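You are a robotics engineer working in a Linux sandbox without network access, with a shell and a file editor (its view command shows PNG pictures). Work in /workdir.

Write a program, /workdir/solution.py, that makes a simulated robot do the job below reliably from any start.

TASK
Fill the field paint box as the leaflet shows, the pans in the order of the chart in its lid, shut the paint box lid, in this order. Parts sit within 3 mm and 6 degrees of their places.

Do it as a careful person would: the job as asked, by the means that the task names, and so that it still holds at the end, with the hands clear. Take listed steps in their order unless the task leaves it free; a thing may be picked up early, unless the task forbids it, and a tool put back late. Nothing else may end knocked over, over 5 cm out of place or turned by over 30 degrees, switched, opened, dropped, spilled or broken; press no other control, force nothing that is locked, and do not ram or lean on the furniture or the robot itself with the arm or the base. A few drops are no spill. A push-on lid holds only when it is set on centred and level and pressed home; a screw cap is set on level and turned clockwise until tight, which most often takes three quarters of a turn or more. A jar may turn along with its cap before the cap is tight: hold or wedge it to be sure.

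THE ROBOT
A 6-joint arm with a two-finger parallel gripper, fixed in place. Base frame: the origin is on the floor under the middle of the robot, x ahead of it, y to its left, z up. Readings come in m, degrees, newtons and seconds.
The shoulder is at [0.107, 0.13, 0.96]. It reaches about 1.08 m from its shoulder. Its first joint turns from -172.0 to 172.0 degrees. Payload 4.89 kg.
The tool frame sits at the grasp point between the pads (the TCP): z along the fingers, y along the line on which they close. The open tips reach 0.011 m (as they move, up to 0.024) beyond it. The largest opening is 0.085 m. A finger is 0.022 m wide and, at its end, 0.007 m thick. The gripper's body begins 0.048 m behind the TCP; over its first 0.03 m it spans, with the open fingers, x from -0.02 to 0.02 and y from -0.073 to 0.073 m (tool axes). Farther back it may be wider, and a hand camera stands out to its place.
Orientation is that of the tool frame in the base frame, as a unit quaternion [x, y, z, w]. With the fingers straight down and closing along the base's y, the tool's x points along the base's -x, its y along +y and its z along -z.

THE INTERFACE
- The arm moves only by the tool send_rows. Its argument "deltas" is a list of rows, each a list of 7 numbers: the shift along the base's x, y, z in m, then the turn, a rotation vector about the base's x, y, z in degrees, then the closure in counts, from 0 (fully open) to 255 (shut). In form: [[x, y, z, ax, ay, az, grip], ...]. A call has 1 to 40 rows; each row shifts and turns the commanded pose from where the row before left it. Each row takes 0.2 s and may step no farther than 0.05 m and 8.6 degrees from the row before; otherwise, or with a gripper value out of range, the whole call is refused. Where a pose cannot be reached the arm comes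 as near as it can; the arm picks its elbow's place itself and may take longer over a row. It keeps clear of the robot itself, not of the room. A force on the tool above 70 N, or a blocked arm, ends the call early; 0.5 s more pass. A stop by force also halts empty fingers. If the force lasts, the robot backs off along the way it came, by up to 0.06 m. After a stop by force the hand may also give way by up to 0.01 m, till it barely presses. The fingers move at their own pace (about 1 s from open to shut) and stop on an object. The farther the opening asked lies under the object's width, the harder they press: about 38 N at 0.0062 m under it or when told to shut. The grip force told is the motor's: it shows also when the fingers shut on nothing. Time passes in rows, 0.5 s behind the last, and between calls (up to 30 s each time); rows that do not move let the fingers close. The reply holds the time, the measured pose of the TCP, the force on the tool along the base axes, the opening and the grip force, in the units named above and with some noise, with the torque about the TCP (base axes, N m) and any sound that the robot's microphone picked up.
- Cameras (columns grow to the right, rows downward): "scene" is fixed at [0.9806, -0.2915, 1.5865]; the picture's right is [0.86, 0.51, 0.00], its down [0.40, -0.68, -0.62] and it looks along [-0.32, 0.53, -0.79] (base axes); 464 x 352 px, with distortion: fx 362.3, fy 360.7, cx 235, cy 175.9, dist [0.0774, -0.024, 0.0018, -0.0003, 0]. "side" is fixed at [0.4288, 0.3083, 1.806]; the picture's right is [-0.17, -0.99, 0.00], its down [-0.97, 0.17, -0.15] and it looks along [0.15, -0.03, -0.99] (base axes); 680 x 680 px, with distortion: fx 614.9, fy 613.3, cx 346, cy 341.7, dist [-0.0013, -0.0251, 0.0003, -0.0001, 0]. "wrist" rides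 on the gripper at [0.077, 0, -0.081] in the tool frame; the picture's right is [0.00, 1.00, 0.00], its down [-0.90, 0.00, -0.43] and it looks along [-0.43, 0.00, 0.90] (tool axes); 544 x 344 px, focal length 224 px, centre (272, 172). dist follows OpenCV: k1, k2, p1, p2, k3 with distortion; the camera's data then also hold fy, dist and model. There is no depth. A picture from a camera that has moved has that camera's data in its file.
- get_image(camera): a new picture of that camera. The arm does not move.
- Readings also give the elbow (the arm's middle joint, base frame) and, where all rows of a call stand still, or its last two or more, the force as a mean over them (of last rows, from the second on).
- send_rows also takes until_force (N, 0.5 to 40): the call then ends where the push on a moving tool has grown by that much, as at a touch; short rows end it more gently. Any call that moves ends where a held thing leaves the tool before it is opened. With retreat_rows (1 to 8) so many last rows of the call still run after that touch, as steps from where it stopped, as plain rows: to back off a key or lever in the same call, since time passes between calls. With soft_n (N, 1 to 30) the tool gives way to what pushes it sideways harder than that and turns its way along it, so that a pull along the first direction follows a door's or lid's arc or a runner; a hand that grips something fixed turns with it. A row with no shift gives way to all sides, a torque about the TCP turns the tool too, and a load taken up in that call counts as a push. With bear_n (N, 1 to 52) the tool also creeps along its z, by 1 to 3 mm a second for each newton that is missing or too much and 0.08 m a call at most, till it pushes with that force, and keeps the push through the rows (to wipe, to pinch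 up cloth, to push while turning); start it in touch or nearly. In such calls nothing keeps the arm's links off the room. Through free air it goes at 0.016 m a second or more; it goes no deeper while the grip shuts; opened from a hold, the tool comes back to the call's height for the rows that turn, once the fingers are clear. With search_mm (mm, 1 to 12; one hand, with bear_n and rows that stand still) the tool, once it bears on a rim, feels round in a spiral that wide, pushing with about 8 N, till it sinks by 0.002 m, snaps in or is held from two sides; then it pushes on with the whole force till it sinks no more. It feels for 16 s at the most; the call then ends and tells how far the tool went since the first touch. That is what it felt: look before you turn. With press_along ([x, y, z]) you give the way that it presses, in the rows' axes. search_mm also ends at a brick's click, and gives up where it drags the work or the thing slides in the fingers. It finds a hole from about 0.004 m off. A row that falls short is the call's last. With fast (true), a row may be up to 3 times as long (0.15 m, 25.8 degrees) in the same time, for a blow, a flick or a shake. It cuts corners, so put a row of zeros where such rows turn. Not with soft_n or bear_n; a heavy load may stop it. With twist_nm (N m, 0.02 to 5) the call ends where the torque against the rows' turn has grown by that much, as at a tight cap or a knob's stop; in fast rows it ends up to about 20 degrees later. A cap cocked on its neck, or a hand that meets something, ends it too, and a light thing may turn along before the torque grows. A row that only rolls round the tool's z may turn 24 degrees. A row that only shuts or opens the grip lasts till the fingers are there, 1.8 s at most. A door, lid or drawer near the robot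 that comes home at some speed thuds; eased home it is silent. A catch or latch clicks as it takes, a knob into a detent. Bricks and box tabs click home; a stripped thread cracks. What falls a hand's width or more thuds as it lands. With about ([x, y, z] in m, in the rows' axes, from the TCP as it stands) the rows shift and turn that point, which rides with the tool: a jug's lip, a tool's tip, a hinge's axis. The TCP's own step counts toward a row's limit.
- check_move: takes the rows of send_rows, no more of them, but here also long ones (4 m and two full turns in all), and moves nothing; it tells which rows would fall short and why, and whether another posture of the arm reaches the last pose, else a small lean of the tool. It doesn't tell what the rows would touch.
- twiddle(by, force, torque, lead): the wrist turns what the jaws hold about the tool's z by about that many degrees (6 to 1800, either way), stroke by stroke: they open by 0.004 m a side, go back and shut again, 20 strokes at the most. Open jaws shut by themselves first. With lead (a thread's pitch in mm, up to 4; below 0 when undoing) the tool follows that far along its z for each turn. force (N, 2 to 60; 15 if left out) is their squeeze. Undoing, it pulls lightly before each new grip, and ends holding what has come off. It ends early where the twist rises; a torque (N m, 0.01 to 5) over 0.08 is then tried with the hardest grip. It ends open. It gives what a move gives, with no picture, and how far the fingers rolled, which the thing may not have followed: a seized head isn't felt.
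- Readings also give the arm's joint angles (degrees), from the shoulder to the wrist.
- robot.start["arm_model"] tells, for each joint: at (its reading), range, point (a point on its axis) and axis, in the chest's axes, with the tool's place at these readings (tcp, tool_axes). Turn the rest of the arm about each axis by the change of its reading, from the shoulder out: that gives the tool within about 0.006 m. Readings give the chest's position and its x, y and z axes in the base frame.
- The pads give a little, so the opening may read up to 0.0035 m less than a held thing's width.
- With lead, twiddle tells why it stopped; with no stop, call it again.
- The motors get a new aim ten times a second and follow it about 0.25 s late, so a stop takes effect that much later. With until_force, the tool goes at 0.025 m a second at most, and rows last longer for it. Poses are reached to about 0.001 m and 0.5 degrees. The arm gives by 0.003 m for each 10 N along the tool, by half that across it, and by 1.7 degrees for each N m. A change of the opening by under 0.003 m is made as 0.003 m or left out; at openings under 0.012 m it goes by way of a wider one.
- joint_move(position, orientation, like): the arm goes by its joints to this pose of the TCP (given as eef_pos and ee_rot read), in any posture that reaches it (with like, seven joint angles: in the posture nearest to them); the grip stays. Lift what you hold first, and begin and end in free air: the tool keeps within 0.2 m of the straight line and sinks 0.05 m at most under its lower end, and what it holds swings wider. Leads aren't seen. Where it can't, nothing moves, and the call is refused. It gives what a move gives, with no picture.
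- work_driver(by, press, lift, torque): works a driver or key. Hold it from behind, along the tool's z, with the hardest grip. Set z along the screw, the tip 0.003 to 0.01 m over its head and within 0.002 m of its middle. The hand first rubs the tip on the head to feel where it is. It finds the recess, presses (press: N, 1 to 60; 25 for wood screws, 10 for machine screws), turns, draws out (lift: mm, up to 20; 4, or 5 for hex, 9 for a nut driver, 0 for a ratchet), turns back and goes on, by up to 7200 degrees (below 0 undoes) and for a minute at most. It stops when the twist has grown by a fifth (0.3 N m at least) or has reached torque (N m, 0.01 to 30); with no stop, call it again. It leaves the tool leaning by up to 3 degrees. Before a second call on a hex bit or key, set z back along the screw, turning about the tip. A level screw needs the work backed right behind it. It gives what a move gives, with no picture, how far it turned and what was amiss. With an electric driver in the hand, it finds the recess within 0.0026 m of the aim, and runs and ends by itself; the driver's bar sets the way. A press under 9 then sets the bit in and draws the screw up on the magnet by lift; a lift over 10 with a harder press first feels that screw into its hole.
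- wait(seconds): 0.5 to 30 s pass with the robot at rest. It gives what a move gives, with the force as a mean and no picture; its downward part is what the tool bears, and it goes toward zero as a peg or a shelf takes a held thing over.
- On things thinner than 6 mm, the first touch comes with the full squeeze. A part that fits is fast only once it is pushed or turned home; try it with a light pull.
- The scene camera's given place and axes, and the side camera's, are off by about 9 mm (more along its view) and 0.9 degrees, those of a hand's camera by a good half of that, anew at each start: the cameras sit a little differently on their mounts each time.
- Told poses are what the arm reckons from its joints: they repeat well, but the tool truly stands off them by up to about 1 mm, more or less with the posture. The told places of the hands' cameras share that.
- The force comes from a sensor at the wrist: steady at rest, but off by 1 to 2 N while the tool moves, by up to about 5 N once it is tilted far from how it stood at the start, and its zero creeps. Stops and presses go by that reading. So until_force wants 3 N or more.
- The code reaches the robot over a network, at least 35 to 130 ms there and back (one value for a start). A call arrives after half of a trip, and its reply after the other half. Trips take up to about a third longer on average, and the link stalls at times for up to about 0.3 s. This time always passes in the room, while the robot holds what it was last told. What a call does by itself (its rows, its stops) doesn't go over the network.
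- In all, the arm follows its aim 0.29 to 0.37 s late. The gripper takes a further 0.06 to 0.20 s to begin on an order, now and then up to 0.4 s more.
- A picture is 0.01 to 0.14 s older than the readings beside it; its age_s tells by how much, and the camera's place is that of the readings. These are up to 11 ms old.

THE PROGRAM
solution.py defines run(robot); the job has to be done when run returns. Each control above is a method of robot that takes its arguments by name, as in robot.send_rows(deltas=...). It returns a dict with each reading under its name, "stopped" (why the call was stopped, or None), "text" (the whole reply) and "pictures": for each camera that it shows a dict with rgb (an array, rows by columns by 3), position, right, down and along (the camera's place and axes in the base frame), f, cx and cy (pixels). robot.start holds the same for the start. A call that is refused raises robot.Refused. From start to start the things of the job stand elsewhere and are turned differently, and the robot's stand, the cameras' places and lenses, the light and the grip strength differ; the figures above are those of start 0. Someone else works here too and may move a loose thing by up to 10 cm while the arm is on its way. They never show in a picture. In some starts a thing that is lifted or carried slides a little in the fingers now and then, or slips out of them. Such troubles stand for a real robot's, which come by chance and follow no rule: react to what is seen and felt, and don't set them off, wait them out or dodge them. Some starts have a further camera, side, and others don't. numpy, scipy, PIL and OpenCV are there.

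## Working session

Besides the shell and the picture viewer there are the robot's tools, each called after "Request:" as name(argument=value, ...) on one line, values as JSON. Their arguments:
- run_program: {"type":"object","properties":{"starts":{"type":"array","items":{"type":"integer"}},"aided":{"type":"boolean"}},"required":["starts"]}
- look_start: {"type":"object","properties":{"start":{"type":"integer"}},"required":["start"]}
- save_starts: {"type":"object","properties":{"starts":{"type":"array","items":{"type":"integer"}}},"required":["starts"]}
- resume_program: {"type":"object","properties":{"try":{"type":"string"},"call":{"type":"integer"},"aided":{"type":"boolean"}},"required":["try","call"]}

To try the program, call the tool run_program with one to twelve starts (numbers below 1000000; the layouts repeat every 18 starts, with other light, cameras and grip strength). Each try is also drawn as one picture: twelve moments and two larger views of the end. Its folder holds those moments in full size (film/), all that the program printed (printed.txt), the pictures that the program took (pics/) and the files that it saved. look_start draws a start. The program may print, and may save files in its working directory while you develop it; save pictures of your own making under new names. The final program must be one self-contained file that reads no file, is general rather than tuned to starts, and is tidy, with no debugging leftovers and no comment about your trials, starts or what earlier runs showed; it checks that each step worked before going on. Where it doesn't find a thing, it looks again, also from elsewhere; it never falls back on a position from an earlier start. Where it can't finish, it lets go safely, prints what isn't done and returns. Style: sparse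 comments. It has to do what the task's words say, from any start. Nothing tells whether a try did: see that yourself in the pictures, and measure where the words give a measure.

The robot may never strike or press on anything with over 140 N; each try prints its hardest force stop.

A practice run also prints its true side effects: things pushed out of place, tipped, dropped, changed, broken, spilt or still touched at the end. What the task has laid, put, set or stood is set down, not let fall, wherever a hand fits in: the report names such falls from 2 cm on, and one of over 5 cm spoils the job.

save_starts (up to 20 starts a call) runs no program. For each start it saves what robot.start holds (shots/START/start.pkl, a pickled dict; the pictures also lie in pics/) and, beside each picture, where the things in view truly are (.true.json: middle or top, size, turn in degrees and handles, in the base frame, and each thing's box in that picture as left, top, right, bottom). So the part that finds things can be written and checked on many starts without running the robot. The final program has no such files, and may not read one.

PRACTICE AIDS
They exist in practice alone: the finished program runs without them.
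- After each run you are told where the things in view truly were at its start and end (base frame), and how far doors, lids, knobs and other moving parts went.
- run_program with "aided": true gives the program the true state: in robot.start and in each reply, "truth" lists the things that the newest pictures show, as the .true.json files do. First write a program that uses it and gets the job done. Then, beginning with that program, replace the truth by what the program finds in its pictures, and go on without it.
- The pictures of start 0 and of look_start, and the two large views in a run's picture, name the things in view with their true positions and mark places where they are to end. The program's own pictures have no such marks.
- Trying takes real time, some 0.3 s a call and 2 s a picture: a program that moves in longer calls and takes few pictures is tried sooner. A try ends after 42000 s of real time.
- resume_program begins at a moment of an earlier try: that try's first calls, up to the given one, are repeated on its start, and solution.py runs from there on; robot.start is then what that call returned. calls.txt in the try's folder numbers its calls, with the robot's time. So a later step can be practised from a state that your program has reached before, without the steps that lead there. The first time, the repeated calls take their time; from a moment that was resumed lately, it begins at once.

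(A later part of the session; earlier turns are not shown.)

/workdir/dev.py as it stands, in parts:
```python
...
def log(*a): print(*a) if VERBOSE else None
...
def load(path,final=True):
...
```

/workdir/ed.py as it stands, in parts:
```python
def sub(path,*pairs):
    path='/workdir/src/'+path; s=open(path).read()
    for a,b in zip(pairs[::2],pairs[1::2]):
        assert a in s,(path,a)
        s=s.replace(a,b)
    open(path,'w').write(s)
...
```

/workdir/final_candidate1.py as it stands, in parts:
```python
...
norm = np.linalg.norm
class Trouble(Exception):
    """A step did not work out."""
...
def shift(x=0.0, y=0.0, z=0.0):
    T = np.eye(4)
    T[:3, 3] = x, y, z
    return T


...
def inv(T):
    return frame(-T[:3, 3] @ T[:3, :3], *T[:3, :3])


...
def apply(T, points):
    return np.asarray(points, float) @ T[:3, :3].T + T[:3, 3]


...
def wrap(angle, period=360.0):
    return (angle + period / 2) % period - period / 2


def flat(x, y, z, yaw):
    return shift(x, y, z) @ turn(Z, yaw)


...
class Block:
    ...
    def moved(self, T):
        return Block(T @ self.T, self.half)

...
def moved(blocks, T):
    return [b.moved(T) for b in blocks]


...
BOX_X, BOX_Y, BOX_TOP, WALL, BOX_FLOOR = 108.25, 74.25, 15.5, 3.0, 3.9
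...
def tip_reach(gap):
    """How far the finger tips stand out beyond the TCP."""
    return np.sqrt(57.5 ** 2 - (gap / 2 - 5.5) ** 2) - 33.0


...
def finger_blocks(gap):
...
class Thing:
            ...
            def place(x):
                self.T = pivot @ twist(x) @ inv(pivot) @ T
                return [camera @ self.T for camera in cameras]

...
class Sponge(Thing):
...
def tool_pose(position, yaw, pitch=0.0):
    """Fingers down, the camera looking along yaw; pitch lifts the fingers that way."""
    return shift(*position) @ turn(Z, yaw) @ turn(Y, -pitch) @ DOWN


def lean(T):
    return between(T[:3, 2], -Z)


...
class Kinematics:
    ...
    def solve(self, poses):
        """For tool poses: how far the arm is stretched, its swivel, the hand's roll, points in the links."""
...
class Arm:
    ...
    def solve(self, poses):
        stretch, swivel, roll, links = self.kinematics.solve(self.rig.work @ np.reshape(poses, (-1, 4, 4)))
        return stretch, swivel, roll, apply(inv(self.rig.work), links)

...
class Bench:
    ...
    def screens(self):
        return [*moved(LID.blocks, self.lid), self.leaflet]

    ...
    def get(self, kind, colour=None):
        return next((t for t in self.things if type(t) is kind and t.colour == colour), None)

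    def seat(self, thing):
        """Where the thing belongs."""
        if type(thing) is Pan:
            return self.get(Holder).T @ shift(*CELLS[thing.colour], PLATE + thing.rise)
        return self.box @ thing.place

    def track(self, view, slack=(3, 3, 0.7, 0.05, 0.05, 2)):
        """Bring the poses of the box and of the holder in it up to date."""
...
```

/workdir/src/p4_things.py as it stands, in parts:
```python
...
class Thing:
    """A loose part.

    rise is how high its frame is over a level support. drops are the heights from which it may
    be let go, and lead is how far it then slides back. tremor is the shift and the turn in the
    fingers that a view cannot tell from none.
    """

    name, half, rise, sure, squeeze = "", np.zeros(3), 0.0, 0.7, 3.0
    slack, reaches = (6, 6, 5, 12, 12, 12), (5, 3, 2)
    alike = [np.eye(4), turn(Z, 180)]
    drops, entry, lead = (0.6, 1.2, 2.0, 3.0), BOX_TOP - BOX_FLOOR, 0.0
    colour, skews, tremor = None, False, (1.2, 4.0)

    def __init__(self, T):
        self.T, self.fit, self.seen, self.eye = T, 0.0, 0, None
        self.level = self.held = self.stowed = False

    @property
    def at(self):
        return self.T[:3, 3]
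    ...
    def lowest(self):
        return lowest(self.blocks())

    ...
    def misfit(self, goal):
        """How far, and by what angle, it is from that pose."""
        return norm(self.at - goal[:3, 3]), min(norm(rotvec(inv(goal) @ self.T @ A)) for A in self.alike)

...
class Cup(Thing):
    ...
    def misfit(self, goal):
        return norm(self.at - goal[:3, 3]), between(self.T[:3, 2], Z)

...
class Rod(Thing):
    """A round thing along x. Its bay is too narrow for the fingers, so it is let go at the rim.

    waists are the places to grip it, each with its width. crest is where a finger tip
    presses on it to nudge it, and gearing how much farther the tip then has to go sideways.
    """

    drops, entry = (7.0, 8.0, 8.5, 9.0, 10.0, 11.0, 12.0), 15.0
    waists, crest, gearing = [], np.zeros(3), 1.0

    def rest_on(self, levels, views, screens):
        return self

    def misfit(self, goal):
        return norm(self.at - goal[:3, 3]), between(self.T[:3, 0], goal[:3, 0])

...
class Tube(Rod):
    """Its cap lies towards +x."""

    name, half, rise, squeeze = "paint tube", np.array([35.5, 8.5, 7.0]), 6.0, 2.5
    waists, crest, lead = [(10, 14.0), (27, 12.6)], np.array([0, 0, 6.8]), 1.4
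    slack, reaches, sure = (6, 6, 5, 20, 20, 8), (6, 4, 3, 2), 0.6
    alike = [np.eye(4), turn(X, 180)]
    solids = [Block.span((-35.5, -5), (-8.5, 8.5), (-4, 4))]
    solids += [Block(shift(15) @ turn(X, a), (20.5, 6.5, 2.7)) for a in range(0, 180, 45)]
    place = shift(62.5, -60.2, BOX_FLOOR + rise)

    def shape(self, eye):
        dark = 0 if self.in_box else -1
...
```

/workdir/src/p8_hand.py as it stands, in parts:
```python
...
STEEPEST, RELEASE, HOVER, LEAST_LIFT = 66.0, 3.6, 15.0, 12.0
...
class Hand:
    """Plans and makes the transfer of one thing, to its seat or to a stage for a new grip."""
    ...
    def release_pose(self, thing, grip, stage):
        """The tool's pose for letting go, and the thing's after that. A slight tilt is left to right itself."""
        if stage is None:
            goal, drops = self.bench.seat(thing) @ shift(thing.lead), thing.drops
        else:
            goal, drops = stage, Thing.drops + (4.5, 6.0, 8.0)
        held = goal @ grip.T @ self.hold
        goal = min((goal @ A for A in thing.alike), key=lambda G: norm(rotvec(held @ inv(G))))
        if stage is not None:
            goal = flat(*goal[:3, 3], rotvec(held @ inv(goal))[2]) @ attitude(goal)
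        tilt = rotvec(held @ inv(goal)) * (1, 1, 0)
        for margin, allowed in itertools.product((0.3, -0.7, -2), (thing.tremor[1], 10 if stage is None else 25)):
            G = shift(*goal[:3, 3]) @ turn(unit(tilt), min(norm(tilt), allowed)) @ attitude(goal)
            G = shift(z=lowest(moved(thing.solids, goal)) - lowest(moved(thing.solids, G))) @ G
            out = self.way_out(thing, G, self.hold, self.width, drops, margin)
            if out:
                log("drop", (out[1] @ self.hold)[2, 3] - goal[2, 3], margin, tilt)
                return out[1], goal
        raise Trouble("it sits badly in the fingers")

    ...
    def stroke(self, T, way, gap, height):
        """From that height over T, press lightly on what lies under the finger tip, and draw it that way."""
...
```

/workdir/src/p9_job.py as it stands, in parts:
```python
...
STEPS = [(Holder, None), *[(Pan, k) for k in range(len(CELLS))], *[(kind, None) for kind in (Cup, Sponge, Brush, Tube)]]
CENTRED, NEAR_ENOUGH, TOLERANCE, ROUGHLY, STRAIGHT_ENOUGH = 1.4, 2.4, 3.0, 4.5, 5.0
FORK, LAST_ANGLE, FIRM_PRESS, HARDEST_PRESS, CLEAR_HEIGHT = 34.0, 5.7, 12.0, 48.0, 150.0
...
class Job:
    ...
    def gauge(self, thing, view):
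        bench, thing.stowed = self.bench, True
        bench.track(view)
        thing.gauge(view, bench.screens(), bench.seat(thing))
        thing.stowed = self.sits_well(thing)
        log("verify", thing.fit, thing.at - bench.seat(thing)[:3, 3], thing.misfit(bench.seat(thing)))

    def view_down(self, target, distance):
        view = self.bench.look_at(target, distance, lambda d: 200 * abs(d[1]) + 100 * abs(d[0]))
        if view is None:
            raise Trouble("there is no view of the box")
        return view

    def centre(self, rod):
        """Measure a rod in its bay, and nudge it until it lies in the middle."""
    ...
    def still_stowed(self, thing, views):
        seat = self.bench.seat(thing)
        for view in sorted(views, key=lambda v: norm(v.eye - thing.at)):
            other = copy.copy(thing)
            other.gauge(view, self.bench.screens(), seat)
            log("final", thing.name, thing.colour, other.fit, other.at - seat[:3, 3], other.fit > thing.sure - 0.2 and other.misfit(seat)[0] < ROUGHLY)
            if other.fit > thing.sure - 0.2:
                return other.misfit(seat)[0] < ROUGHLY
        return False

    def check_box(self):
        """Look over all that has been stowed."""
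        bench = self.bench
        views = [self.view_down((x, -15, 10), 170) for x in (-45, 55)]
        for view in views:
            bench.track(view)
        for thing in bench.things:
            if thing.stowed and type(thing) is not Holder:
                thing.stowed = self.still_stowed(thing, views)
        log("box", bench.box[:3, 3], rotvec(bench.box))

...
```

```bash
cd /workdir && cat dev.py | head -70; cat verdict.py; cat devsrc/rec*.py 2>/dev/null | head -70; ls devsrc; cat src/p5_arm.py
```

```text
import glob,os,pickle,json,re,sys,time
for f in sorted(glob.glob('/workdir/src/p*.py')): exec(compile(open(f).read(),f,'exec'))
def log(*a): print(*a) if VERBOSE else None
VERBOSE=False
np.set_printoptions(precision=2,suppress=True,linewidth=160)
def start(i): return pickle.load(open(f'/workdir/shots/{i}/start.pkl','rb'))
def truth(i):
    out=[]
    for f in sorted(glob.glob(f'/workdir/shots/{i%18}/pics/*.true.json')):
        for t in json.load(open(f))['things']:
            if not any(t['name']==o['name'] and t['centre']==o['centre'] for o in out): out.append(t)
    return out
def true_work(i):
    h=[t for t in truth(i) if t['name']=='pan holder'][0]
    return flat(1000*h['centre'][0],1000*h['centre'][1],751,h['yaw'])@shift(235.4,-119.9,0)
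def big(view,sc): return cv2.resize(view.rgb[:,:,::-1],None,fx=sc,fy=sc,interpolation=cv2.INTER_CUBIC)
def draw(view,shape,T,img,sc,col=(0,255,0),blocks=(),fingers=True):
    Tc=inv(view.pose)@T; s=Sighting(view,shape,Tc,2,blocks,fingers)
    for u,ok in zip(view.pixels(apply(Tc,s.points)),s.agrees(Tc)):
        cv2.circle(img,tuple(np.int32((u+0.5)*sc)),1,col if ok>0.3 else (0,0,255),-1)
def sheet(ims,n,out='/workdir/v/a.png'):
    ims=list(ims)
    while len(ims)%n: ims.append(np.zeros_like(ims[0]))
    cv2.imwrite(out,np.vstack([np.hstack(ims[i:i+n]) for i in range(0,len(ims),n)]))
def crop(view,centre,half=40,sc=3,img=None):
    u=view.project(centre); img=big(view,sc) if img is None else img
    return cv2.getRectSubPix(img,(2*half*sc,2*half*sc),tuple(map(float,(u+0.5)*sc)))
class FakeRobot:
    def __init__(s,st): s.start=st
def start_view(i):
    s=start(i); arm=Arm(FakeRobot(s))
    return arm,View(s['pictures']['wrist'],arm.rig,arm.at,arm.gap)
def last(i,k=-1): return sorted(glob.glob(f'/workdir/runs/*_start{i}/log.pkl'))[k]
def load(path,final=True):
    L=pickle.load(open(path if str(path).endswith('.pkl') else f'/workdir/runs/{path}/log.pkl','rb'))
    arm=Arm(FakeRobot(L['start'])); rig=arm.rig
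    if final: rig.work,rig.mount,rig.light=L['work'],L['mount'],L.get('light',rig.light)
    class Lazy:
        kept={}
        def __len__(s): return len(L['views'])
        def __getitem__(s,k):
            if isinstance(k,slice): return [s[i] for i in range(len(s))[k]]
            if k>=len(s): raise IndexError
            if k not in s.kept:
                if len(s.kept)>60: s.kept.clear()
                d=L['views'][k]; v=View(L['calls'][d['call']][2]['pictures']['wrist'],rig,d['tool'],d['gap']); v.tag=d['tag']; v.index=k; v.call=d['call']+1; s.kept[k]=v
            return s.kept[k]
    return L,arm,Lazy()
COL={0:'007_start0',**{i:f'008_start{i}' for i in (1,2,5,8,10,11,13)}}
def tpos(arm,t): return apply(inv(arm.rig.work),1000*np.array(t['centre']))
def tyaw(arm,t): return wrap(t['yaw']-rotvec(arm.rig.work)[2])
def recal(r):
    L,arm,V=load(r); b=Bench(arm)
    b.lid_angle=calibrate(arm.rig,[v for v in V if v.tag=='cal'])
    for v in V: v.update()
    return L,arm,V,b
def cached(r):
    f=f'/tmp/cal_{r}.pkl'
    if not os.path.exists(f):
        L,arm,V,b=recal(r); pickle.dump((arm.rig.work,arm.rig.mount,arm.rig.light,b.lid_angle),open(f,'wb'))
    L,arm,V=load(r); b=Bench(arm)
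    arm.rig.work,arm.rig.mount,arm.rig.light,b.lid_angle=pickle.load(open(f,'rb'))
    for v in V: v.update()
    return L,arm,V,b
NAMES={'pan holder':Holder,'water cup':Cup,'small sponge':Sponge,'travel brush':Brush,'gouache tube':Tube,'paint pan':Pan}
def describe(arm,L,t):
    c=[u for u in L['things'] if NAMES[u['name']] is type(t)]
    s=f"{t.name[-6:]} {t.at.round(1)} fit {t.fit:.2f} n{t.seen} {'L' if t.level else '-'} tilt {between(t.T[:3,2],Z):.0f}"
    if c:
        u=min(c,key=lambda u:norm(tpos(arm,u)-t.at)); e=t.at+(9*Z if type(t) is Holder else 0)-tpos(arm,u)
"""true end offsets from aided runs: python verdict.py 017 [starts]"""
from dev import *
for d in sorted(glob.glob(f'runs/{sys.argv[1]}_start*'),key=lambda s:int(s.split('start')[1])):
    n=d.split('start')[1]
    if len(sys.argv)>2 and n not in sys.argv[2:]: continue
    L=pickle.load(open(d+'/log.pkl','rb'))
    T=[c[2]['truth'] for c in L['calls'] if c[0]=='get_image' and c[2].get('truth')]
    h=[t for t in L['start']['truth'] if t['name']=='pan holder'][0]
    W=flat(1000*h['centre'][0],1000*h['centre'][1],751,h['yaw'])@shift(235.4,-119.9,0)
    last={}
    for tr in T[-6:]:
        for t in tr:
            p=apply(inv(W),1000*np.array(t['centre']))
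            key=t['name'] if t['name']!='paint pan' else ('pan',int(norm(CELLS+(-23.3,12.3)-p[:2],axis=1).argmin()))
            last[key]=(p,wrap(t['yaw']-h['yaw']),t.get('tilt'))
    s=''
    for name,k in NAMES.items():
        if k is not Pan and name in last:
            p,y,ti=last[name]; s+=f" {name.split()[1]} {(p-k.place[:3,3])[:2].round(1)} z{p[2]:.1f} {wrap(y,360 if issubclass(k,Rod) else 180) if k is not Cup else 0:.0f}"
    H=last['pan holder'][0]
    P=np.array([[*(last['pan',i][0]-H)[:2]-CELLS[i],last['pan',i][0][2],wrap(last['pan',i][1],180),last['pan',i][2]] for i in range(12) if ('pan',i) in last])
    print(n,s,'| pans',len(P),'max',abs(P).max(0).round(1))


# ---- dev recorder
import pickle as _pickle, time as _time, traceback as _tb
np.set_printoptions(precision=2, suppress=True, linewidth=170)
_LOG = {"calls": [], "views": [], "tag": "", "lines": []}
_look = Arm.look


def _fmt(a):
    if isinstance(a, (float, np.floating)):
        return f"{a:.2f}"
    if isinstance(a, np.ndarray):
        return "[" + " ".join(f"{x:.1f}" for x in a.ravel()) + "]"
    if isinstance(a, (tuple, list)):
        return "(" + " ".join(map(_fmt, a)) + ")"
    return str(a)


def log(*a):
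    _LOG["lines"].append(f"c{len(_LOG['calls'])} v{len(_LOG['views']) - 1} " + " ".join(map(_fmt, a)))


def _look_and_keep(self):
    v = _look(self)
    v.index = len(_LOG["views"])
    b = _LOG.get("bench")
    _LOG["views"].append(dict(call=len(_LOG["calls"]) - 1, tool=v.tool, gap=v.gap, tag=_LOG["tag"],
                              work=self.rig.work, mount=self.rig.mount, light=self.rig.light,
                              state=b and dict(box=b.box, lid_angle=b.lid_angle, chart=b.chart,
                                               mat=(b.mat.T, b.mat.half), leaflet=(b.leaflet.T, b.leaflet.half),
                                               fixtures=[(f.T, f.half) for f in b.fixtures],
                                               things=[(type(t).__name__, dict(t.__dict__)) for t in b.things])))
    _LOG["rig"] = self.rig
    return v


Arm.look = _look_and_keep
_bench_init = Bench.__init__


def _keep_bench(self, arm):
    _bench_init(self, arm)
    _LOG["bench"] = self


Bench.__init__ = _keep_bench


class _Recorder:
    def __init__(self, robot):
        self._robot, self.start, self.Refused = robot, robot.start, robot.Refused
        _LOG["start"] = robot.start

    def __getattr__(self, name):
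        def call(**kw):
            reply = getattr(self._robot, name)(**kw)
            keep = dict(reply)
            if name != "get_image":
                keep["pictures"] = {}
            _LOG["calls"].append((name, kw, keep))
            return reply
        return call


_run = run


def run(robot):
    t = _time.process_time()
collect.py
dragtest.py
exp2.py
lid1.py
rec.py
rods.py

# ---------------------------------------------------------------- the arm

DOWN = frame((0, 0, 0), -X, Y, -Z)
ROLL_LIMIT, STRETCHED, TOUCH = 169.0, 0.998, 6.0


def tool_pose(position, yaw, pitch=0.0):
    """Fingers down, the camera looking along yaw; pitch lifts the fingers that way."""
    return shift(*position) @ turn(Z, yaw) @ turn(Y, -pitch) @ DOWN


def lean(T):
    return between(T[:3, 2], -Z)


def reading_pose(reply):
    return frame(1000 * np.asarray(reply["eef_pos"]), *Rotation.from_quat(reply["ee_rot"]).as_matrix().T)


class Kinematics:
    """The arm's links, for its elbow-up posture."""

    def __init__(self, start):
        model = start["arm_model"]
        chest = frame(1000 * np.asarray(start["chest position"]), *start["chest axes"])
        points, tcp = apply(chest, 1000 * np.array(model["point"])), apply(chest, 1000 * np.array(model["tcp"]))
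        across, pointing = chest[:3, :3] @ model["axis"][1], chest[:3, :3] @ model["tool_axes"][2]
        self.hand = (tcp - points[5]) @ pointing
        wrist = tcp - self.hand * pointing
        self.shoulder = np.r_[points[0, :2], points[1, 2]]
        self.aside = (wrist - self.shoulder) @ across
        chain = np.diff([points[1], points[3], points[4], wrist], axis=0)
        self.upper, self.fore, self.neck = norm(np.cross(chain, across), axis=1)

    def solve(self, poses):
        """For tool poses: how far the arm is stretched, its swivel, the hand's roll, points in the links."""
        x, z = poses[:, :3, 0], poses[:, :3, 2]
        wrist = poses[:, :3, 3] - self.hand * z
        d = wrist - self.shoulder
        swivel = np.arctan2(d[:, 1], d[:, 0]) - np.arcsin(np.minimum(self.aside / norm(d[:, :2], axis=1), 1))
        across = np.column_stack([-np.sin(swivel), np.cos(swivel), 0 * swivel])
        neck = unit(np.cross(z, across))
        knuckle = wrist - self.neck * neck
        span = knuckle - self.aside * across - self.shoulder
        length = norm(span, axis=1, keepdims=True)
        ahead = (length ** 2 + self.upper ** 2 - self.fore ** 2) / (2 * length)
        rise = np.sqrt(np.maximum(self.upper ** 2 - ahead ** 2, 0))
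        elbow = self.shoulder + (ahead * span + rise * np.cross(span, across)) / length
        links = [wrist, knuckle, knuckle - 0.5 * self.aside * across]
        links += [self.shoulder + span + k * (elbow - self.shoulder - span) for k in (0, 0.2, 0.4)]
        roll = np.arctan2((np.cross(x, neck) * z).sum(1), -(x * neck).sum(1))
        return length[:, 0] / (self.upper + self.fore), np.degrees(swivel), np.degrees(roll), np.stack(links, 1)


class Arm:
    """Moves the tool through poses in the work frame, and takes its pictures."""

    def __init__(self, robot):
        self.robot, self.kinematics = robot, Kinematics(robot.start)
        self.read(robot.start)
        self.aim, self.landings, self.opening = self.at, 1, WIDEST
        self.nominal = inv(self.at) @ told_pose(robot.start["pictures"]["wrist"])
        self.rig = Rig(self.nominal)

    def read(self, reply):
        self.at, self.gap = reading_pose(reply), 1000 * reply["finger_gap"]
        self.force = np.array(reply.get("mean force", reply["contact_force"]), float)
        self.squeeze = reply["finger_force"]
        self.stopped, self.heard = reply["stopped"], str(reply.get("heard", ""))

    @property
    def pose(self):
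        return inv(self.rig.work) @ self.at

    @property
    def closure(self):
        return int(round(255 * (1 - self.opening / WIDEST)))

    def look(self):
        picture = self.robot.get_image(camera="wrist")["pictures"]["wrist"]
        tool = told_pose(picture) @ inv(self.nominal)
        tool[:3, 3] = self.at[:3, 3]
        return View(picture, self.rig, tool, self.gap)

    def solve(self, poses):
        stretch, swivel, roll, links = self.kinematics.solve(self.rig.work @ np.reshape(poses, (-1, 4, 4)))
        return stretch, swivel, roll, apply(inv(self.rig.work), links)

    def reaches(self, poses, limit=0.996):
        stretch, _, roll, _ = self.solve(poses)
        return (stretch < limit) & (stretch > 0.24) & (abs(roll) < ROLL_LIMIT)

    def glide(self, waypoints, stride=40.0, degrees=8.0):
        """Poses through the waypoints, in steps, rolling the way that the wrist allows."""
        poses = []
        _, swivel, roll, _ = self.solve(waypoints)
        tips = [swing(-Z, T[:3, 2]) for T in waypoints]
        yaws = [bearing(-(inv(tip) @ T)[:3, 0]) for tip, T in zip(tips, waypoints)]
        for i, (a, b) in enumerate(zip(waypoints, waypoints[1:])):
            expected = wrap(swivel[i + 1] - swivel[i]) - (roll[i + 1] - roll[i])
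            spin = expected + wrap(yaws[i + 1] - yaws[i] - expected)
            first, last = rotvec(tips[i]), rotvec(tips[i + 1])
            count = max(norm(b[:3, 3] - a[:3, 3]) / stride, 1.1 * np.hypot(spin, norm(last - first)) / degrees)
            for k in np.linspace(0, 1, max(1, int(np.ceil(count))) + 1)[1:]:
                poses.append(shift(*a[:3, 3] + k * (b[:3, 3] - a[:3, 3])) @ turn(first + k * (last - first))
                             @ turn(Z, yaws[i] + k * spin) @ DOWN)
        return np.array(poses)

    def send(self, poses, **options):
        """Run through the poses, a row each. Tells whether the last one was reached."""
        goals = list(self.rig.work @ np.array(poses))
        for i in range(0, len(goals), 40):
            rows = []
            for T in goals[i:i + 40]:
                # The robot rounds each row, so the remainder is carried over to the next.
                step, spin = (T[:3, 3] - self.aim[:3, 3]).round(1), rotvec(T @ inv(self.aim)).round(2)
                rows.append([*map(float, np.r_[step / 1000, spin]), self.closure])
                self.aim = shift(*self.aim[:3, 3] + step) @ turn(spin) @ attitude(self.aim)
            self.read(self.robot.send_rows(deltas=rows, **options))
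            miss = np.r_[self.at[:3, 3] - self.aim[:3, 3], rotvec(self.at @ inv(self.aim))]
            give = 1 + norm(self.force) / 10
            if self.stopped or norm(miss[:3]) > 4 * give or norm(miss[3:]) > 2 * give:
                self.aim, self.landings = self.at, 1
                return False
        # The robot's own aim is not told; landings in free air scatter round it.
        if norm(self.force) < 4.5:
            self.landings += 1
            miss *= max(0.15, 1 / self.landings)
            self.aim = shift(*self.aim[:3, 3] + miss[:3]) @ turn(miss[3:]) @ attitude(self.aim)
        return True

    @property
    def aimed(self):
        return inv(self.rig.work) @ self.aim

    def move(self, *waypoints, stride=40.0, rest=2, **options):
        poses, start = [], self.aimed
        for T in waypoints:
            poses += [*self.glide([start, T], stride), T]
            start = T
        return self.send(poses + [start] * (rest - 1), **options)

    def settle(self, T, within=0.4):
        """Land on T more closely than a single move does, stopping at a touch."""
        arrived = self.move(T, stride=4, until_force=TOUCH)
        for k in range(5):
            if not arrived or norm((inv(T) @ self.pose)[:2, 3]) < within:
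                break
            arrived = self.move(T @ turn(Z, 137 * k) @ shift(1.5, 0, -1) @ turn(Z, -137 * k), T, until_force=TOUCH)
        return arrived

    def creep(self, T, start, step, deepest):
        """Go down through T in small steps, from start above it; yields how much the push has grown."""
        self.move(shift(z=start) @ T, stride=4, rest=4, until_force=TOUCH)
        free = self.force[2]
        for height in np.arange(self.aimed[2, 3] - T[2, 3] - step, -deepest, -step):
            self.move(shift(z=height) @ T, rest=4)
            yield self.force[2] - free

    def grip(self, opening):
        opening = float(np.clip(opening, 0, WIDEST))
        if opening != self.opening:
            self.opening = opening
            self.read(self.robot.send_rows(deltas=[[0, 0, 0, 0, 0, 0, self.closure]] * 3))
            if self.stopped:
                self.aim, self.landings = self.at, 1
```

```bash
cd /workdir && cat > t_sp.py <<'E'
from dev import *
import gc
for d in sorted(glob.glob('runs/01[4-9]_start*')+glob.glob('runs/02[0-4]_start*')):
    if not os.path.exists(d+'/log.pkl'): continue
    L=pickle.load(open(d+'/log.pkl','rb'))
    if not L['start'].get('truth'): continue
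    h=[t for t in L['start']['truth'] if t['name']=='pan holder'][0]
    W=flat(1000*h['centre'][0],1000*h['centre'][1],751,h['yaw'])@shift(235.4,-119.9,0)
    sp=[];tube_call=None
    for i,c in enumerate(L['calls']):
        if c[0]=='get_image' and c[2].get('truth'):
            for t in c[2]['truth']:
                p=apply(inv(W),1000*np.array(t['centre']))
                if t['name']=='small sponge' and norm(p-Sponge.place[:3,3])<9 and p[2]<15: sp.append((i,p-Sponge.place[:3,3],wrap(t['yaw']-h['yaw'],180)))
    if not sp: continue
    lines=L['lines']
    k=[j for j,l in enumerate(lines) if 'plan paint tube' in l]
    info=[l.split(' ',2)[2] for l in lines[k[-1]:] if ' drop ' in l or ' down ' in l or ' gripped ' in l][:6] if k else []
    print(d[5:],sp[0][1][:2].round(1),round(sp[0][2]),'->',(sp[-1][1]-sp[0][1])[:2].round(1),round(sp[-1][2]-sp[0][2]),'|',' ; '.join(s[:34] for s in info if not s.startswith('drop') or s is [x for x in info if x.startswith('drop')][-1]))
    del L; gc.collect()
E
timeout 570 python3 t_sp.py
```

```text
015_start1 [-0.3  0.5] 0 -> [0. 0.] 0 | 
015_start17 [-0.3  0.5] 0 -> [-0.   1.4] -1 | 
015_start3 [-0.3  0.5] 0 -> [0. 0.] 0 | 
015_start5 [-1.  -0.2] 0 -> [0. 0.] 0 | 
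015_start6 [-1.  -0.2] 0 -> [0. 0.] 0 | 
015_start8 [1.1 0.5] 0 -> [0. 0.] 0 | 
015_start9 [0.4 1.2] 0 -> [0. 0.] 0 | 
017_start17 [-0.3  0.5] -1 -> [0. 0.] 0 | gripped 14.90 18.80 [-1.1 -1.1 0.9 ; drop 8.50 0.30 [0.1 -0.0 -0.0] ; down False [0.1 0.1 0.6] [0.3 0.2 
017_start3 [-0.3  0.5] 0 -> [0. 0.] 0 | gripped 14.90 18.60 [-0.6 0.7 0.8] ; drop 8.00 0.30 [0.0 -0.0 0.0] ; down False [-0.2 0.1 -0.0] [-0.1 0
017_start6 [-1.  -0.2] 0 -> [0. 0.] 0 | gripped 15.00 20.00 [0.3 -0.1 0.6] ; drop 8.12 0.30 [-0.3 0.2 -0.0] ; down False [-0.1 0.4 0.2] [0.8 0.2
018_start10 [-0.3  0.5] 0 -> [0. 0.] 0 | gripped 14.80 17.30 [1.3 -0.2 0.5] ; drop 8.53 0.30 [-0.3 -0.2 -0.0] ; down False [0.2 -0.1 0.5] [0.3 0.2
018_start11 [-0.5  0.7] 0 -> [0. 0.] 0 | gripped 14.80 20.50 [-0.3 0.2 1.2] ; drop 8.68 0.30 [-0.2 0.3 0.0] ; down False [0.0 -0.1 0.5] [-0.2 -0
018_start12 [-0.3  0.5] 0 -> [ 0.7 -0.7] 0 | gripped 14.80 20.40 [0.3 -1.0 -0.8 ; drop 8.55 0.30 [-0.2 -0.4 0.0] ; down False [-0.4 0.1 0.1] [-0.1 -0
018_start13 [-0.3  0.5] 0 -> [0. 0.] 0 | gripped 14.90 17.30 [1.0 -0.1 -0.6 ; drop 8.01 0.30 [-0.2 -0.0 -0.0] ; down False [-1.3 0.0 -0.2] [0.2 -0
018_start14 [1.1 0.5] 0 -> [-0.7 -0.7] 0 | gripped 14.70 17.10 [-0.5 -0.1 1.6 ; down False [0.6 -0.2 0.9] [-0.3 -0 ; gripped 32.90 3.20 [-0.2 -0.2 2.4] ; drop 0.63 0.30 [-0.0 -0.1 0.0]
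018_start15 [-1.  -0.2] 0 -> [0. 0.] 0 | gripped 14.80 16.90 [-1.1 -0.2 0.4 ; drop 7.12 0.30 [0.3 0.3 0.0] ; down False [0.4 -0.1 -0.0] [-0.1 0
018_start16 [-0.3  0.5] 0 -> [0. 0.] 0 | gripped 14.70 17.50 [0.1 0.4 1.7]  ; drop 8.00 0.30 [0.2 -0.1 0.0] ; down False [-0.8 0.2 0.2] [-0.3 -0
020_start19 [-0.3  0.5] 0 -> [0.7 0.7] 0 | gripped 14.90 18.60 [-0.7 0.1 0.2] ; down False [0.1 -0.1 0.3] [-0.0 0. ; gripped 35.60 25.50 [-0.1 -0.9 -2. ; drop 0.70 0.30 [0.2 0.3 -0.0]
020_start24 [-1.7  0.5] 0 -> [0. 0.] 0 | gripped 14.90 18.30 [-1.9 -0.9 1.2 ; drop 8.06 0.30 [0.4 0.1 0.0] ; down False [-0.7 -0.4 0.6] [0.2 0.
020_start26 [-1.7  0.5] 0 -> [0. 0.] 0 | gripped 14.80 18.70 [-0.1 0.5 -1.0 ; drop 8.01 0.30 [0.2 -0.2 0.0] ; down False [0.3 0.1 0.4] [0.2 -0.0
020_start35 [-0.3  0.5] 0 -> [0. 0.] 0 | gripped 14.80 18.90 [0.1 -0.1 0.1] ; drop 8.07 0.30 [-0.2 0.3 -0.0] ; down False [-0.2 0.2 0.4] [-0.5 -0
021_start19 [-0.3  0.5] 0 -> [0. 0.] 0 | gripped 14.90 17.90 [-0.3 0.2 0.2] ; drop 8.15 0.30 [-0.1 0.3 -0.0] ; down False [0.3 -0.2 0.0] [0.0 -0.
021_start21 [-0.3  0.5] 0 -> [0. 0.] 0 | gripped 14.80 17.20 [-2.2 -1.3 -0. ; drop 9.35 0.30 [-0.7 3.8 -0.0] ; down False [-0.2 0.1 0.2] [0.1 0.1
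021_start24 [-0.3  0.5] 0 -> [0. 0.] 0 | gripped 14.90 18.20 [-1.7 -0.3 -0. ; drop 8.02 0.30 [-0.1 -0.2 0.0] ; down False [-0.8 0.0 0.2] [0.2 0.2
021_start29 [-0.5  0.7] 0 -> [0. 0.] 0 | gripped 14.80 20.50 [-0.1 -0.6 0.8 ; drop 8.01 0.30 [-0.1 -0.1 -0.0] ; down False [-0.2 0.2 -0.3] [0.1 -0
022_start23 [-3.8 -0.2] 0 -> [0. 0.] 0 | gripped 14.70 17.00 [-0.6 -0.3 1.2 ; drop 8.00 0.30 [0.1 -0.0 0.0] ; down False [1.0 -0.7 0.5] [-0.1 -0
022_start25 [-0.3  0.5] 0 -> [0. 0.] 0 | gripped 14.80 18.60 [-0.6 -0.0 0.3 ; drop 8.50 0.30 [0.1 0.0 -0.0] ; down False [0.1 -0.1 0.2] [-0.1 -0
022_start27 [-0.3  0.5] -1 -> [0. 0.] 0 | gripped 14.80 17.80 [0.1 0.1 0.3]  ; drop 8.03 0.30 [0.2 -0.4 -0.0] ; down False [-0.2 0.0 0.2] [0.3 0.4
022_start28 [ 0.4 -0.2] 0 -> [0. 0.] 0 | gripped 14.80 16.80 [0.3 0.7 0.1]  ; drop 8.00 0.30 [-0.1 0.0 0.0] ; down False [0.1 0.7 -0.1] [-0.4 -0
022_start30 [-0.3  0.5] 0 -> [0. 0.] 0 | gripped 14.90 20.10 [0.7 -0.1 0.5] ; drop 8.04 0.30 [0.4 0.2 -0.0] ; down False [0.1 0.1 1.0] [0.1 -0.1
022_start32 [ 0.4 -0.2] 0 -> [0. 0.] 0 | gripped 14.90 20.20 [-0.7 -0.8 0.5 ; drop 8.01 0.30 [-0.2 0.0 0.0] ; down False [-0.6 0.6 0.2] [0.1 -0.
022_start34 [-1.  -0.2] 0 -> [0. 0.] 0 | gripped 15.00 19.50 [-0.3 -1.3 -0. ; drop 8.64 0.30 [0.1 0.2 0.0] ; down False [0.0 0.0 1.0] [-0.3 0.3
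022_start39 [-0.3  0.5] 0 -> [0. 0.] 0 | 
023_start39 [-0.3  0.5] 0 -> [-0.7 -0.7] 0 | gripped 14.70 18.40 [-0.4 0.2 -0.1 ; drop 7.99 0.30 [0.3 0.1 0.0] ; down False [0.1 -0.2 -0.3] [0.2 -0
024_start20 [-1.   1.2] 0 -> [0. 0.] 0 | gripped 14.90 18.40 [-0.2 0.2 -0.4 ; drop 8.53 0.30 [-0.3 -0.2 0.0] ; down False [0.2 -1.0 0.4] [0.1 0.2
024_start23 [-1.  -0.2] 0 -> [0. 0.] 0 | gripped 14.70 16.90 [-0.2 -0.8 -0. ; drop 8.50 0.30 [-0.2 0.1 0.0] ; down False [-0.0 0.4 0.0] [-0.3 -0
024_start31 [-0.3  0.5] 0 -> [0. 0.] 0 | gripped 14.90 6.10 [-0.2 0.2 -0.2] ; drop 8.00 0.30 [0.3 0.1 -0.0] ; down False [-0.2 0.2 0.5] [0.1 -0.
024_start57 [-0.3  0.5] 0 -> [0. 0.] 0 | gripped 14.80 5.70 [-0.0 0.2 0.0]  ; drop 8.03 0.30 [-0.3 -0.2 0.0] ; down False [0.3 0.6 -0.1] [0.3 -0.
```

```bash
cd /workdir && for d in runs/02[1-4]_start*; do echo -n "${d#runs/}: "; grep -E " final (sponge|water cup|brush|paint tube)" $d/log.txt | sed -E 's/^c[0-9]+ v[0-9]+ final //; s/ None//; s/ True//; s/water //; s/paint //' | tr '\n' ';'; echo; done; python3 - <<'E'
import json,glob
for f in sorted(glob.glob('/workdir/shots/1/pics/*.true.json'))[:1]:
    for t in json.load(open(f))['things']:
        if 'sponge' in t['name'] or 'tube' in t['name']: print(t)
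E
cat devsrc/exp2.py; cat build.sh
```

```text
021_start19: cup 0.56 [1.6 0.7 0.1];sponge 1.00 [1.1 -0.3 -0.0];brush 1.00 [0.5 -3.7 0.0];tube 0.97 [0.4 0.8 0.0];
021_start21: cup 0.78 [0.3 -0.5 0.1];sponge 1.00 [1.0 -0.1 -0.0];brush 1.00 [-1.0 0.2 -0.0];tube 0.97 [0.4 0.7 0.2];
021_start24: cup 0.53 [0.7 -0.1 -0.3];sponge 1.00 [1.4 0.1 -0.4];brush 1.00 [0.5 -0.3 0.0];tube 1.00 [0.2 0.2 -0.3];
021_start29: cup 0.54 [2.5 0.7 -0.3];sponge 1.00 [0.9 -0.4 -0.1];brush 1.00 [0.5 -0.3 0.0];tube 1.00 [0.1 -0.3 0.2];
022_start23: cup 0.95 [0.9 0.2 -0.1];sponge 0.98 [0.6 -0.7 -0.2];brush 1.00 [1.0 0.1 0.0];tube 0.86 [-0.5 -0.3 -0.1];
022_start25: cup 0.82 [0.4 0.4 -0.2];sponge 1.00 [0.9 -0.0 -0.0];brush 1.00 [-1.5 -0.3 0.0];tube 0.99 [-0.5 -0.4 0.0];
022_start27: cup 0.90 [0.6 0.1 -0.1];sponge 0.97 [0.4 -0.0 -0.1];brush 1.00 [-0.5 -0.4 0.0];tube 0.93 [-0.6 0.4 0.2];
022_start28: cup 0.00 [0.3 -0.1 -0.2] False;cup 0.75 [0.7 -0.3 -0.2];sponge 0.00 [1.6 -0.6 -0.1] False;sponge 1.00 [2.1 -0.5 -0.1];brush 1.00 [1.5 -1.0 0.0];tube 0.88 [-0.4 -1.0 -0.1];
022_start30: cup 0.00 [-1.7 -0.8 -0.3] False;cup 0.69 [-1.0 -0.6 -0.3];sponge 0.00 [-0.1 0.0 -0.1] False;sponge 1.00 [1.1 -0.5 -0.1];brush 1.00 [0.5 -0.8 0.0];tube 0.00 [0.2 0.2 0.2] False;tube 1.00 [0.3 0.0 0.2];
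022_start32: cup 0.00 [0.6 0.2 -0.0] False;cup 0.39 [2.1 1.1 -0.0];sponge 0.00 [1.6 -0.9 -0.4] False;sponge 1.00 [2.1 -0.7 -0.4];brush 1.00 [1.0 -0.6 0.0];tube 0.83 [0.5 -1.0 -0.6];
022_start34: cup 0.00 [0.1 -0.9 -0.2] False;cup 0.61 [2.2 0.3 -0.2];sponge 0.00 [-0.7 -0.1 -0.2] False;sponge 1.00 [0.5 -0.0 -0.2];brush 1.00 [-0.0 0.0 -0.0];tube 0.88 [0.3 -1.6 -0.3];
022_start39: cup 0.00 [0.8 -0.6 0.3] False;cup 0.39 [1.4 -0.1 0.3];sponge 0.00 [0.5 0.1 -0.1] False;sponge 1.00 [0.4 0.0 -0.1];brush 1.00 [0.5 -0.7 0.0];
023_start39: cup 0.51 [1.4 0.7 0.0];sponge 1.00 [0.7 -0.7 -0.2];brush 1.00 [-0.0 -0.5 0.0];tube 1.00 [-0.3 -0.4 -0.1];
024_start20: cup 0.36 [0.9 1.0 -0.4];sponge 1.00 [-0.3 0.3 -0.3];brush 1.00 [0.5 -0.8 0.0];tube 1.00 [0.4 0.2 -0.2];
024_start23: cup 0.52 [1.9 0.8 -0.4];sponge 1.00 [-0.2 -0.8 -0.4];brush 1.00 [1.0 -0.4 0.0];tube 0.97 [-0.3 0.7 0.1];
024_start31: cup 0.45 [1.7 0.8 -0.0];sponge 1.00 [0.8 -0.9 -0.1];brush 1.00 [1.0 -0.7 0.0];tube 1.00 [0.2 0.2 -0.2];
024_start57: cup 0.00 [-0.7 0.0 -0.0] False;cup 0.00 [-0.7 0.0 -0.0] False;sponge 1.00 [1.6 0.2 -0.2];brush 1.00 [0.0 -0.4 0.0];tube 1.00 [1.1 0.3 -0.1];
{'name': 'gouache tube', 'centre': [0.905, 0.179, 0.757], 'size': [0.071, 0.017, 0.014], 'yaw': -121.0, 'tilt': 3, 'foot_top_z': [0.748, 0.765], 'box': [295, 215, 316, 230]}
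{'name': 'small sponge', 'centre': [0.94, 0.119, 0.759], 'size': [0.034, 0.044, 0.017], 'yaw': 38.0, 'tilt': 0, 'foot_top_z': [0.751, 0.768], 'box': [306, 231, 326, 249]}


# ---- dev experiment: force a second placement of cup and sponge; drag the far tube before gripping it
_sits, _to_stage = Job.sits_well, Hand.to_stage


def _sits_well(self, thing):
    return _sits(self, thing) and not (type(thing) in (Cup, Sponge) and self.placings[type(thing)] < 2)


def _stage(self, thing):
    if type(thing) is Tube and not self.drawn and thing.at[1] > 200:
        return None
    return _to_stage(self, thing)


Job.sits_well, Hand.to_stage = _sits_well, _stage
#!/bin/bash
# build.sh            -> final solution.py (log lines stripped)
# build.sh dev [main] -> with recorder (and another run())
cd /workdir
if [ "$1" = dev ]; then shift; cat src/p*.py > solution.py; for m in "$@"; do cat devsrc/$m.py >> solution.py; done; cat devsrc/rec.py >> solution.py
else cat src/p*.py | grep -vE '^\s*log\(' > solution.py; fi
python -c "import ast;ast.parse(open('solution.py').read())"; wc -l solution.py
```

```bash
cd /workdir && cat ed.py | head -20; grep -h " final paint pan" runs/02[1-4]_start*/log.txt | python3 -c "
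import sys,re,numpy as np
v=[]
for l in sys.stdin:
    m=re.search(r'pan \d+ ([\d.]+) \[(.*)\]',l)
    if float(m[1])>0.52: v.append(np.linalg.norm(list(map(float,m[2].split()))))
print(len(v),np.percentile(v,[50,90,99,100]))"
python3 - <<'E'
from ed import *
sub('src/p4_things.py','''    be let go, and lead is how far it then slides back. tremor is the shift and the turn in the
    fingers that a view cannot tell from none.
''','''    be let go, berth is the room that the fingers should have there, and lead is how far it then
    slides back. tremor is the shift and the turn in the fingers that a view cannot tell from none.
''')
sub('src/p4_things.py','''    drops, entry, lead = (0.6, 1.2, 2.0, 3.0), BOX_TOP - BOX_FLOOR, 0.0
''','''    drops, entry, berth, lead = (0.6, 1.2, 2.0, 3.0), BOX_TOP - BOX_FLOOR, 0.3, 0.0
''')
sub('src/p4_things.py','(7.0, 8.0, 8.5, 9.0, 10.0, 11.0, 12.0), 15.0','(7.0, 8.0, 8.5, 9.0, 9.5, 10.0, 11.0, 12.0), 15.0')
sub('src/p4_things.py','''    """Its cap lies towards +x."""''','''    """Its cap lies towards +x. To let it go, one finger opens over the sponge."""''')
sub('src/p4_things.py','waists, crest, lead = [(10, 14.0), (27, 12.6)], np.array([0, 0, 6.8]), 1.4','waists, crest, berth, lead = [(10, 14.0), (27, 12.6)], np.array([0, 0, 6.8]), 1.8, 1.4')
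sub('src/p8_hand.py','''        for margin, allowed in itertools.product((0.3, -0.7, -2), (thing.tremor[1], 10 if stage is None else 25)):
''','''        margins = sorted({thing.berth, Thing.berth, -0.7, -2} - {thing.berth}.difference([Thing.berth] * 0) * 0) if 0 else None
''') if 0 else None
sub('src/p8_hand.py','''        for margin, allowed in itertools.product((0.3, -0.7, -2), (thing.tremor[1], 10 if stage is None else 25)):
''','''        margins = (thing.berth, 0.3, -0.7, -2) if stage is None else (0.3, -0.7, -2)
        for margin, allowed in itertools.product(margins, (thing.tremor[1], 10 if stage is None else 25)):
''')
sub('src/p9_job.py','''CENTRED, NEAR_ENOUGH, TOLERANCE, ROUGHLY, STRAIGHT_ENOUGH = 1.4, 2.4, 3.0, 4.5, 5.0''','''CENTRED, NEAR_ENOUGH, TOLERANCE, STRAIGHT_ENOUGH = 1.4, 2.4, 3.0, 5.0''')
sub('src/p9_job.py','''            log("final", thing.name, thing.colour, other.fit, other.at - seat[:3, 3], other.fit > thing.sure - 0.2 and other.misfit(seat)[0] < ROUGHLY)
            if other.fit > thing.sure - 0.2:
                return other.misfit(seat)[0] < ROUGHLY
''','''            log("final", thing.name, thing.colour, other.fit, other.at - seat[:3, 3], other.misfit(seat))
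            if other.fit > thing.sure - 0.2:
                return other.misfit(seat)[0] < NEAR_ENOUGH
''')
sub('src/p9_job.py','''        """Look over all that has been stowed."""''','''        """Look over all that has been stowed, and more closely where that leaves a doubt."""''')
sub('src/p9_job.py','''        for view in views:
            bench.track(view)
        for thing in bench.things:
            if thing.stowed and type(thing) is not Holder:
                thing.stowed = self.still_stowed(thing, views)
''','''        for thing in [t for t in bench.things if t.stowed and type(t) is not Holder]:
            thing.stowed = self.still_stowed(thing, views) or self.still_stowed(thing, [self.view_down(thing.at, 140)])
''')
sub('src/p9_job.py','''            raise Trouble("there is no view of the box")
        return view
''','''            raise Trouble("there is no view of the box")
        self.bench.track(view)
        return view
''')
sub('src/p9_job.py','''        bench, thing.stowed = self.bench, True
        bench.track(view)
''','''        bench, thing.stowed = self.bench, True
        bench.track(view)
''')
E
grep -n "view_down\|track(" src/p9_job.py
```

```text
def sub(path,*pairs):
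    path='/workdir/src/'+path; s=open(path).read()
    for a,b in zip(pairs[::2],pairs[1::2]):
        assert a in s,(path,a)
        s=s.replace(a,b)
    open(path,'w').write(s)
def cut(path,a,b,new):
    path='/workdir/src/'+path; s=open(path).read(); i=s.index(a); j=s.index(b,i) if b else len(s)
    open(path,'w').write(s[:i]+new+s[j:])
204 [0.88033626 1.27982361 1.70178043 2.07123152]
28:        bench.track(view)
33:    def view_down(self, target, distance):
42:            self.gauge(rod, self.view_down(self.bench.seat(rod)[:3, 3], 150))
170:        views = [self.view_down((x, -15, 10), 170) for x in (-45, 55)]
172:            bench.track(view)Traceback (most recent call last):
  File "<stdin>", line 2, in <module>
  File "/workdir/ed.py", line 2, in sub
    path='/workdir/src/'+path; s=open(path).read()
                                 ~~~~^^^^^^
FileNotFoundError: [Errno 2] No such file or directory: '/workdir/src/src/p4_things.py'
```

```bash
cd /workdir && python3 - <<'E'
from ed import *
sub('p4_things.py','''    be let go, and lead is how far it then slides back. tremor is the shift and the turn in the
    fingers that a view cannot tell from none.
''','''    be let go, berth is the room that the fingers should have there, and lead is how far it then
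    slides back. tremor is the shift and the turn in the fingers that a view cannot tell from none.
''','''    drops, entry, lead = (0.6, 1.2, 2.0, 3.0), BOX_TOP - BOX_FLOOR, 0.0
''','''    drops, entry, berth, lead = (0.6, 1.2, 2.0, 3.0), BOX_TOP - BOX_FLOOR, 0.3, 0.0
''','(7.0, 8.0, 8.5, 9.0, 10.0, 11.0, 12.0), 15.0','(7.0, 8.0, 8.5, 9.0, 9.5, 10.0, 11.0, 12.0), 15.0',
'''    """Its cap lies towards +x."""''','''    """Its cap lies towards +x. To let it go, one finger opens over the sponge."""''',
'waists, crest, lead = [(10, 14.0), (27, 12.6)], np.array([0, 0, 6.8]), 1.4','waists, crest, berth, lead = [(10, 14.0), (27, 12.6)], np.array([0, 0, 6.8]), 1.5, 1.4')
sub('p8_hand.py','''        for margin, allowed in itertools.product((0.3, -0.7, -2), (thing.tremor[1], 10 if stage is None else 25)):
''','''        margins = sorted({thing.berth if stage is None else 0.3, 0.3, -0.7, -2}, reverse=True)
        for margin, allowed in itertools.product(margins, (thing.tremor[1], 10 if stage is None else 25)):
''')
sub('p9_job.py','''CENTRED, NEAR_ENOUGH, TOLERANCE, ROUGHLY, STRAIGHT_ENOUGH = 1.4, 2.4, 3.0, 4.5, 5.0''','''CENTRED, NEAR_ENOUGH, TOLERANCE, STRAIGHT_ENOUGH = 1.4, 2.4, 3.0, 5.0''',
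'''            log("final", thing.name, thing.colour, other.fit, other.at - seat[:3, 3], other.fit > thing.sure - 0.2 and other.misfit(seat)[0] < ROUGHLY)
            if other.fit > thing.sure - 0.2:
                return other.misfit(seat)[0] < ROUGHLY
''','''            log("final", thing.name, thing.colour, other.fit, other.at - seat[:3, 3], other.misfit(seat))
            if other.fit > thing.sure - 0.2:
                return other.misfit(seat)[0] < NEAR_ENOUGH
''','''        """Look over all that has been stowed."""''','''        """Look over all that has been stowed, and more closely where that leaves a doubt."""''',
'''            if thing.stowed and type(thing) is not Holder:
                thing.stowed = self.still_stowed(thing, views)
''','''            if thing.stowed and type(thing) is not Holder and not self.still_stowed(thing, views):
                self.gauge(thing, self.view_down(thing.at, 140))
''')
E
cat > devsrc/exp3.py <<'E'


# ---- dev experiment: release the tube as low as possible; if the sponge has not moved, push it unknown to the program
Tube.berth = -0.4
_release = Hand.release_pose


def _low_release(self, thing, grip, stage):
    T, goal = _release(self, thing, grip, stage)
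    if type(thing) is Tube and stage is None:
        tips = lowest(moved(finger_blocks(self.width), T))
        T = shift(z=15.4 - tips) @ T
        log("EXP tips were", tips, lean(T))
    return T, goal


Hand.release_pose = _low_release
_check = Job.check_box


def _push_and_check(self):
    sponge = copy.copy(self.bench.get(Sponge))
    view = self.view_down(sponge.at, 140)
    self.bench.track(view)
    sponge.gauge(view, self.bench.screens(), None)
    off = sponge.at - self.bench.seat(sponge)[:3, 3]
    log("EXP sponge", off)
    if off[1] < 2.5:
        poses = [tool_pose(sponge.at + (8.5 + tip_reach(0)) * Z, yaw) for yaw in (0, 180)]
        self.hand.stroke(min(poses, key=lambda T: abs(self.arm.solve(T)[2][0])), 4.5 * Y, 0, HOVER + 3)
    _check(self)


Job.check_box = _push_and_check
E
./build.sh dev exp3
```

```text
2454 solution.py
```

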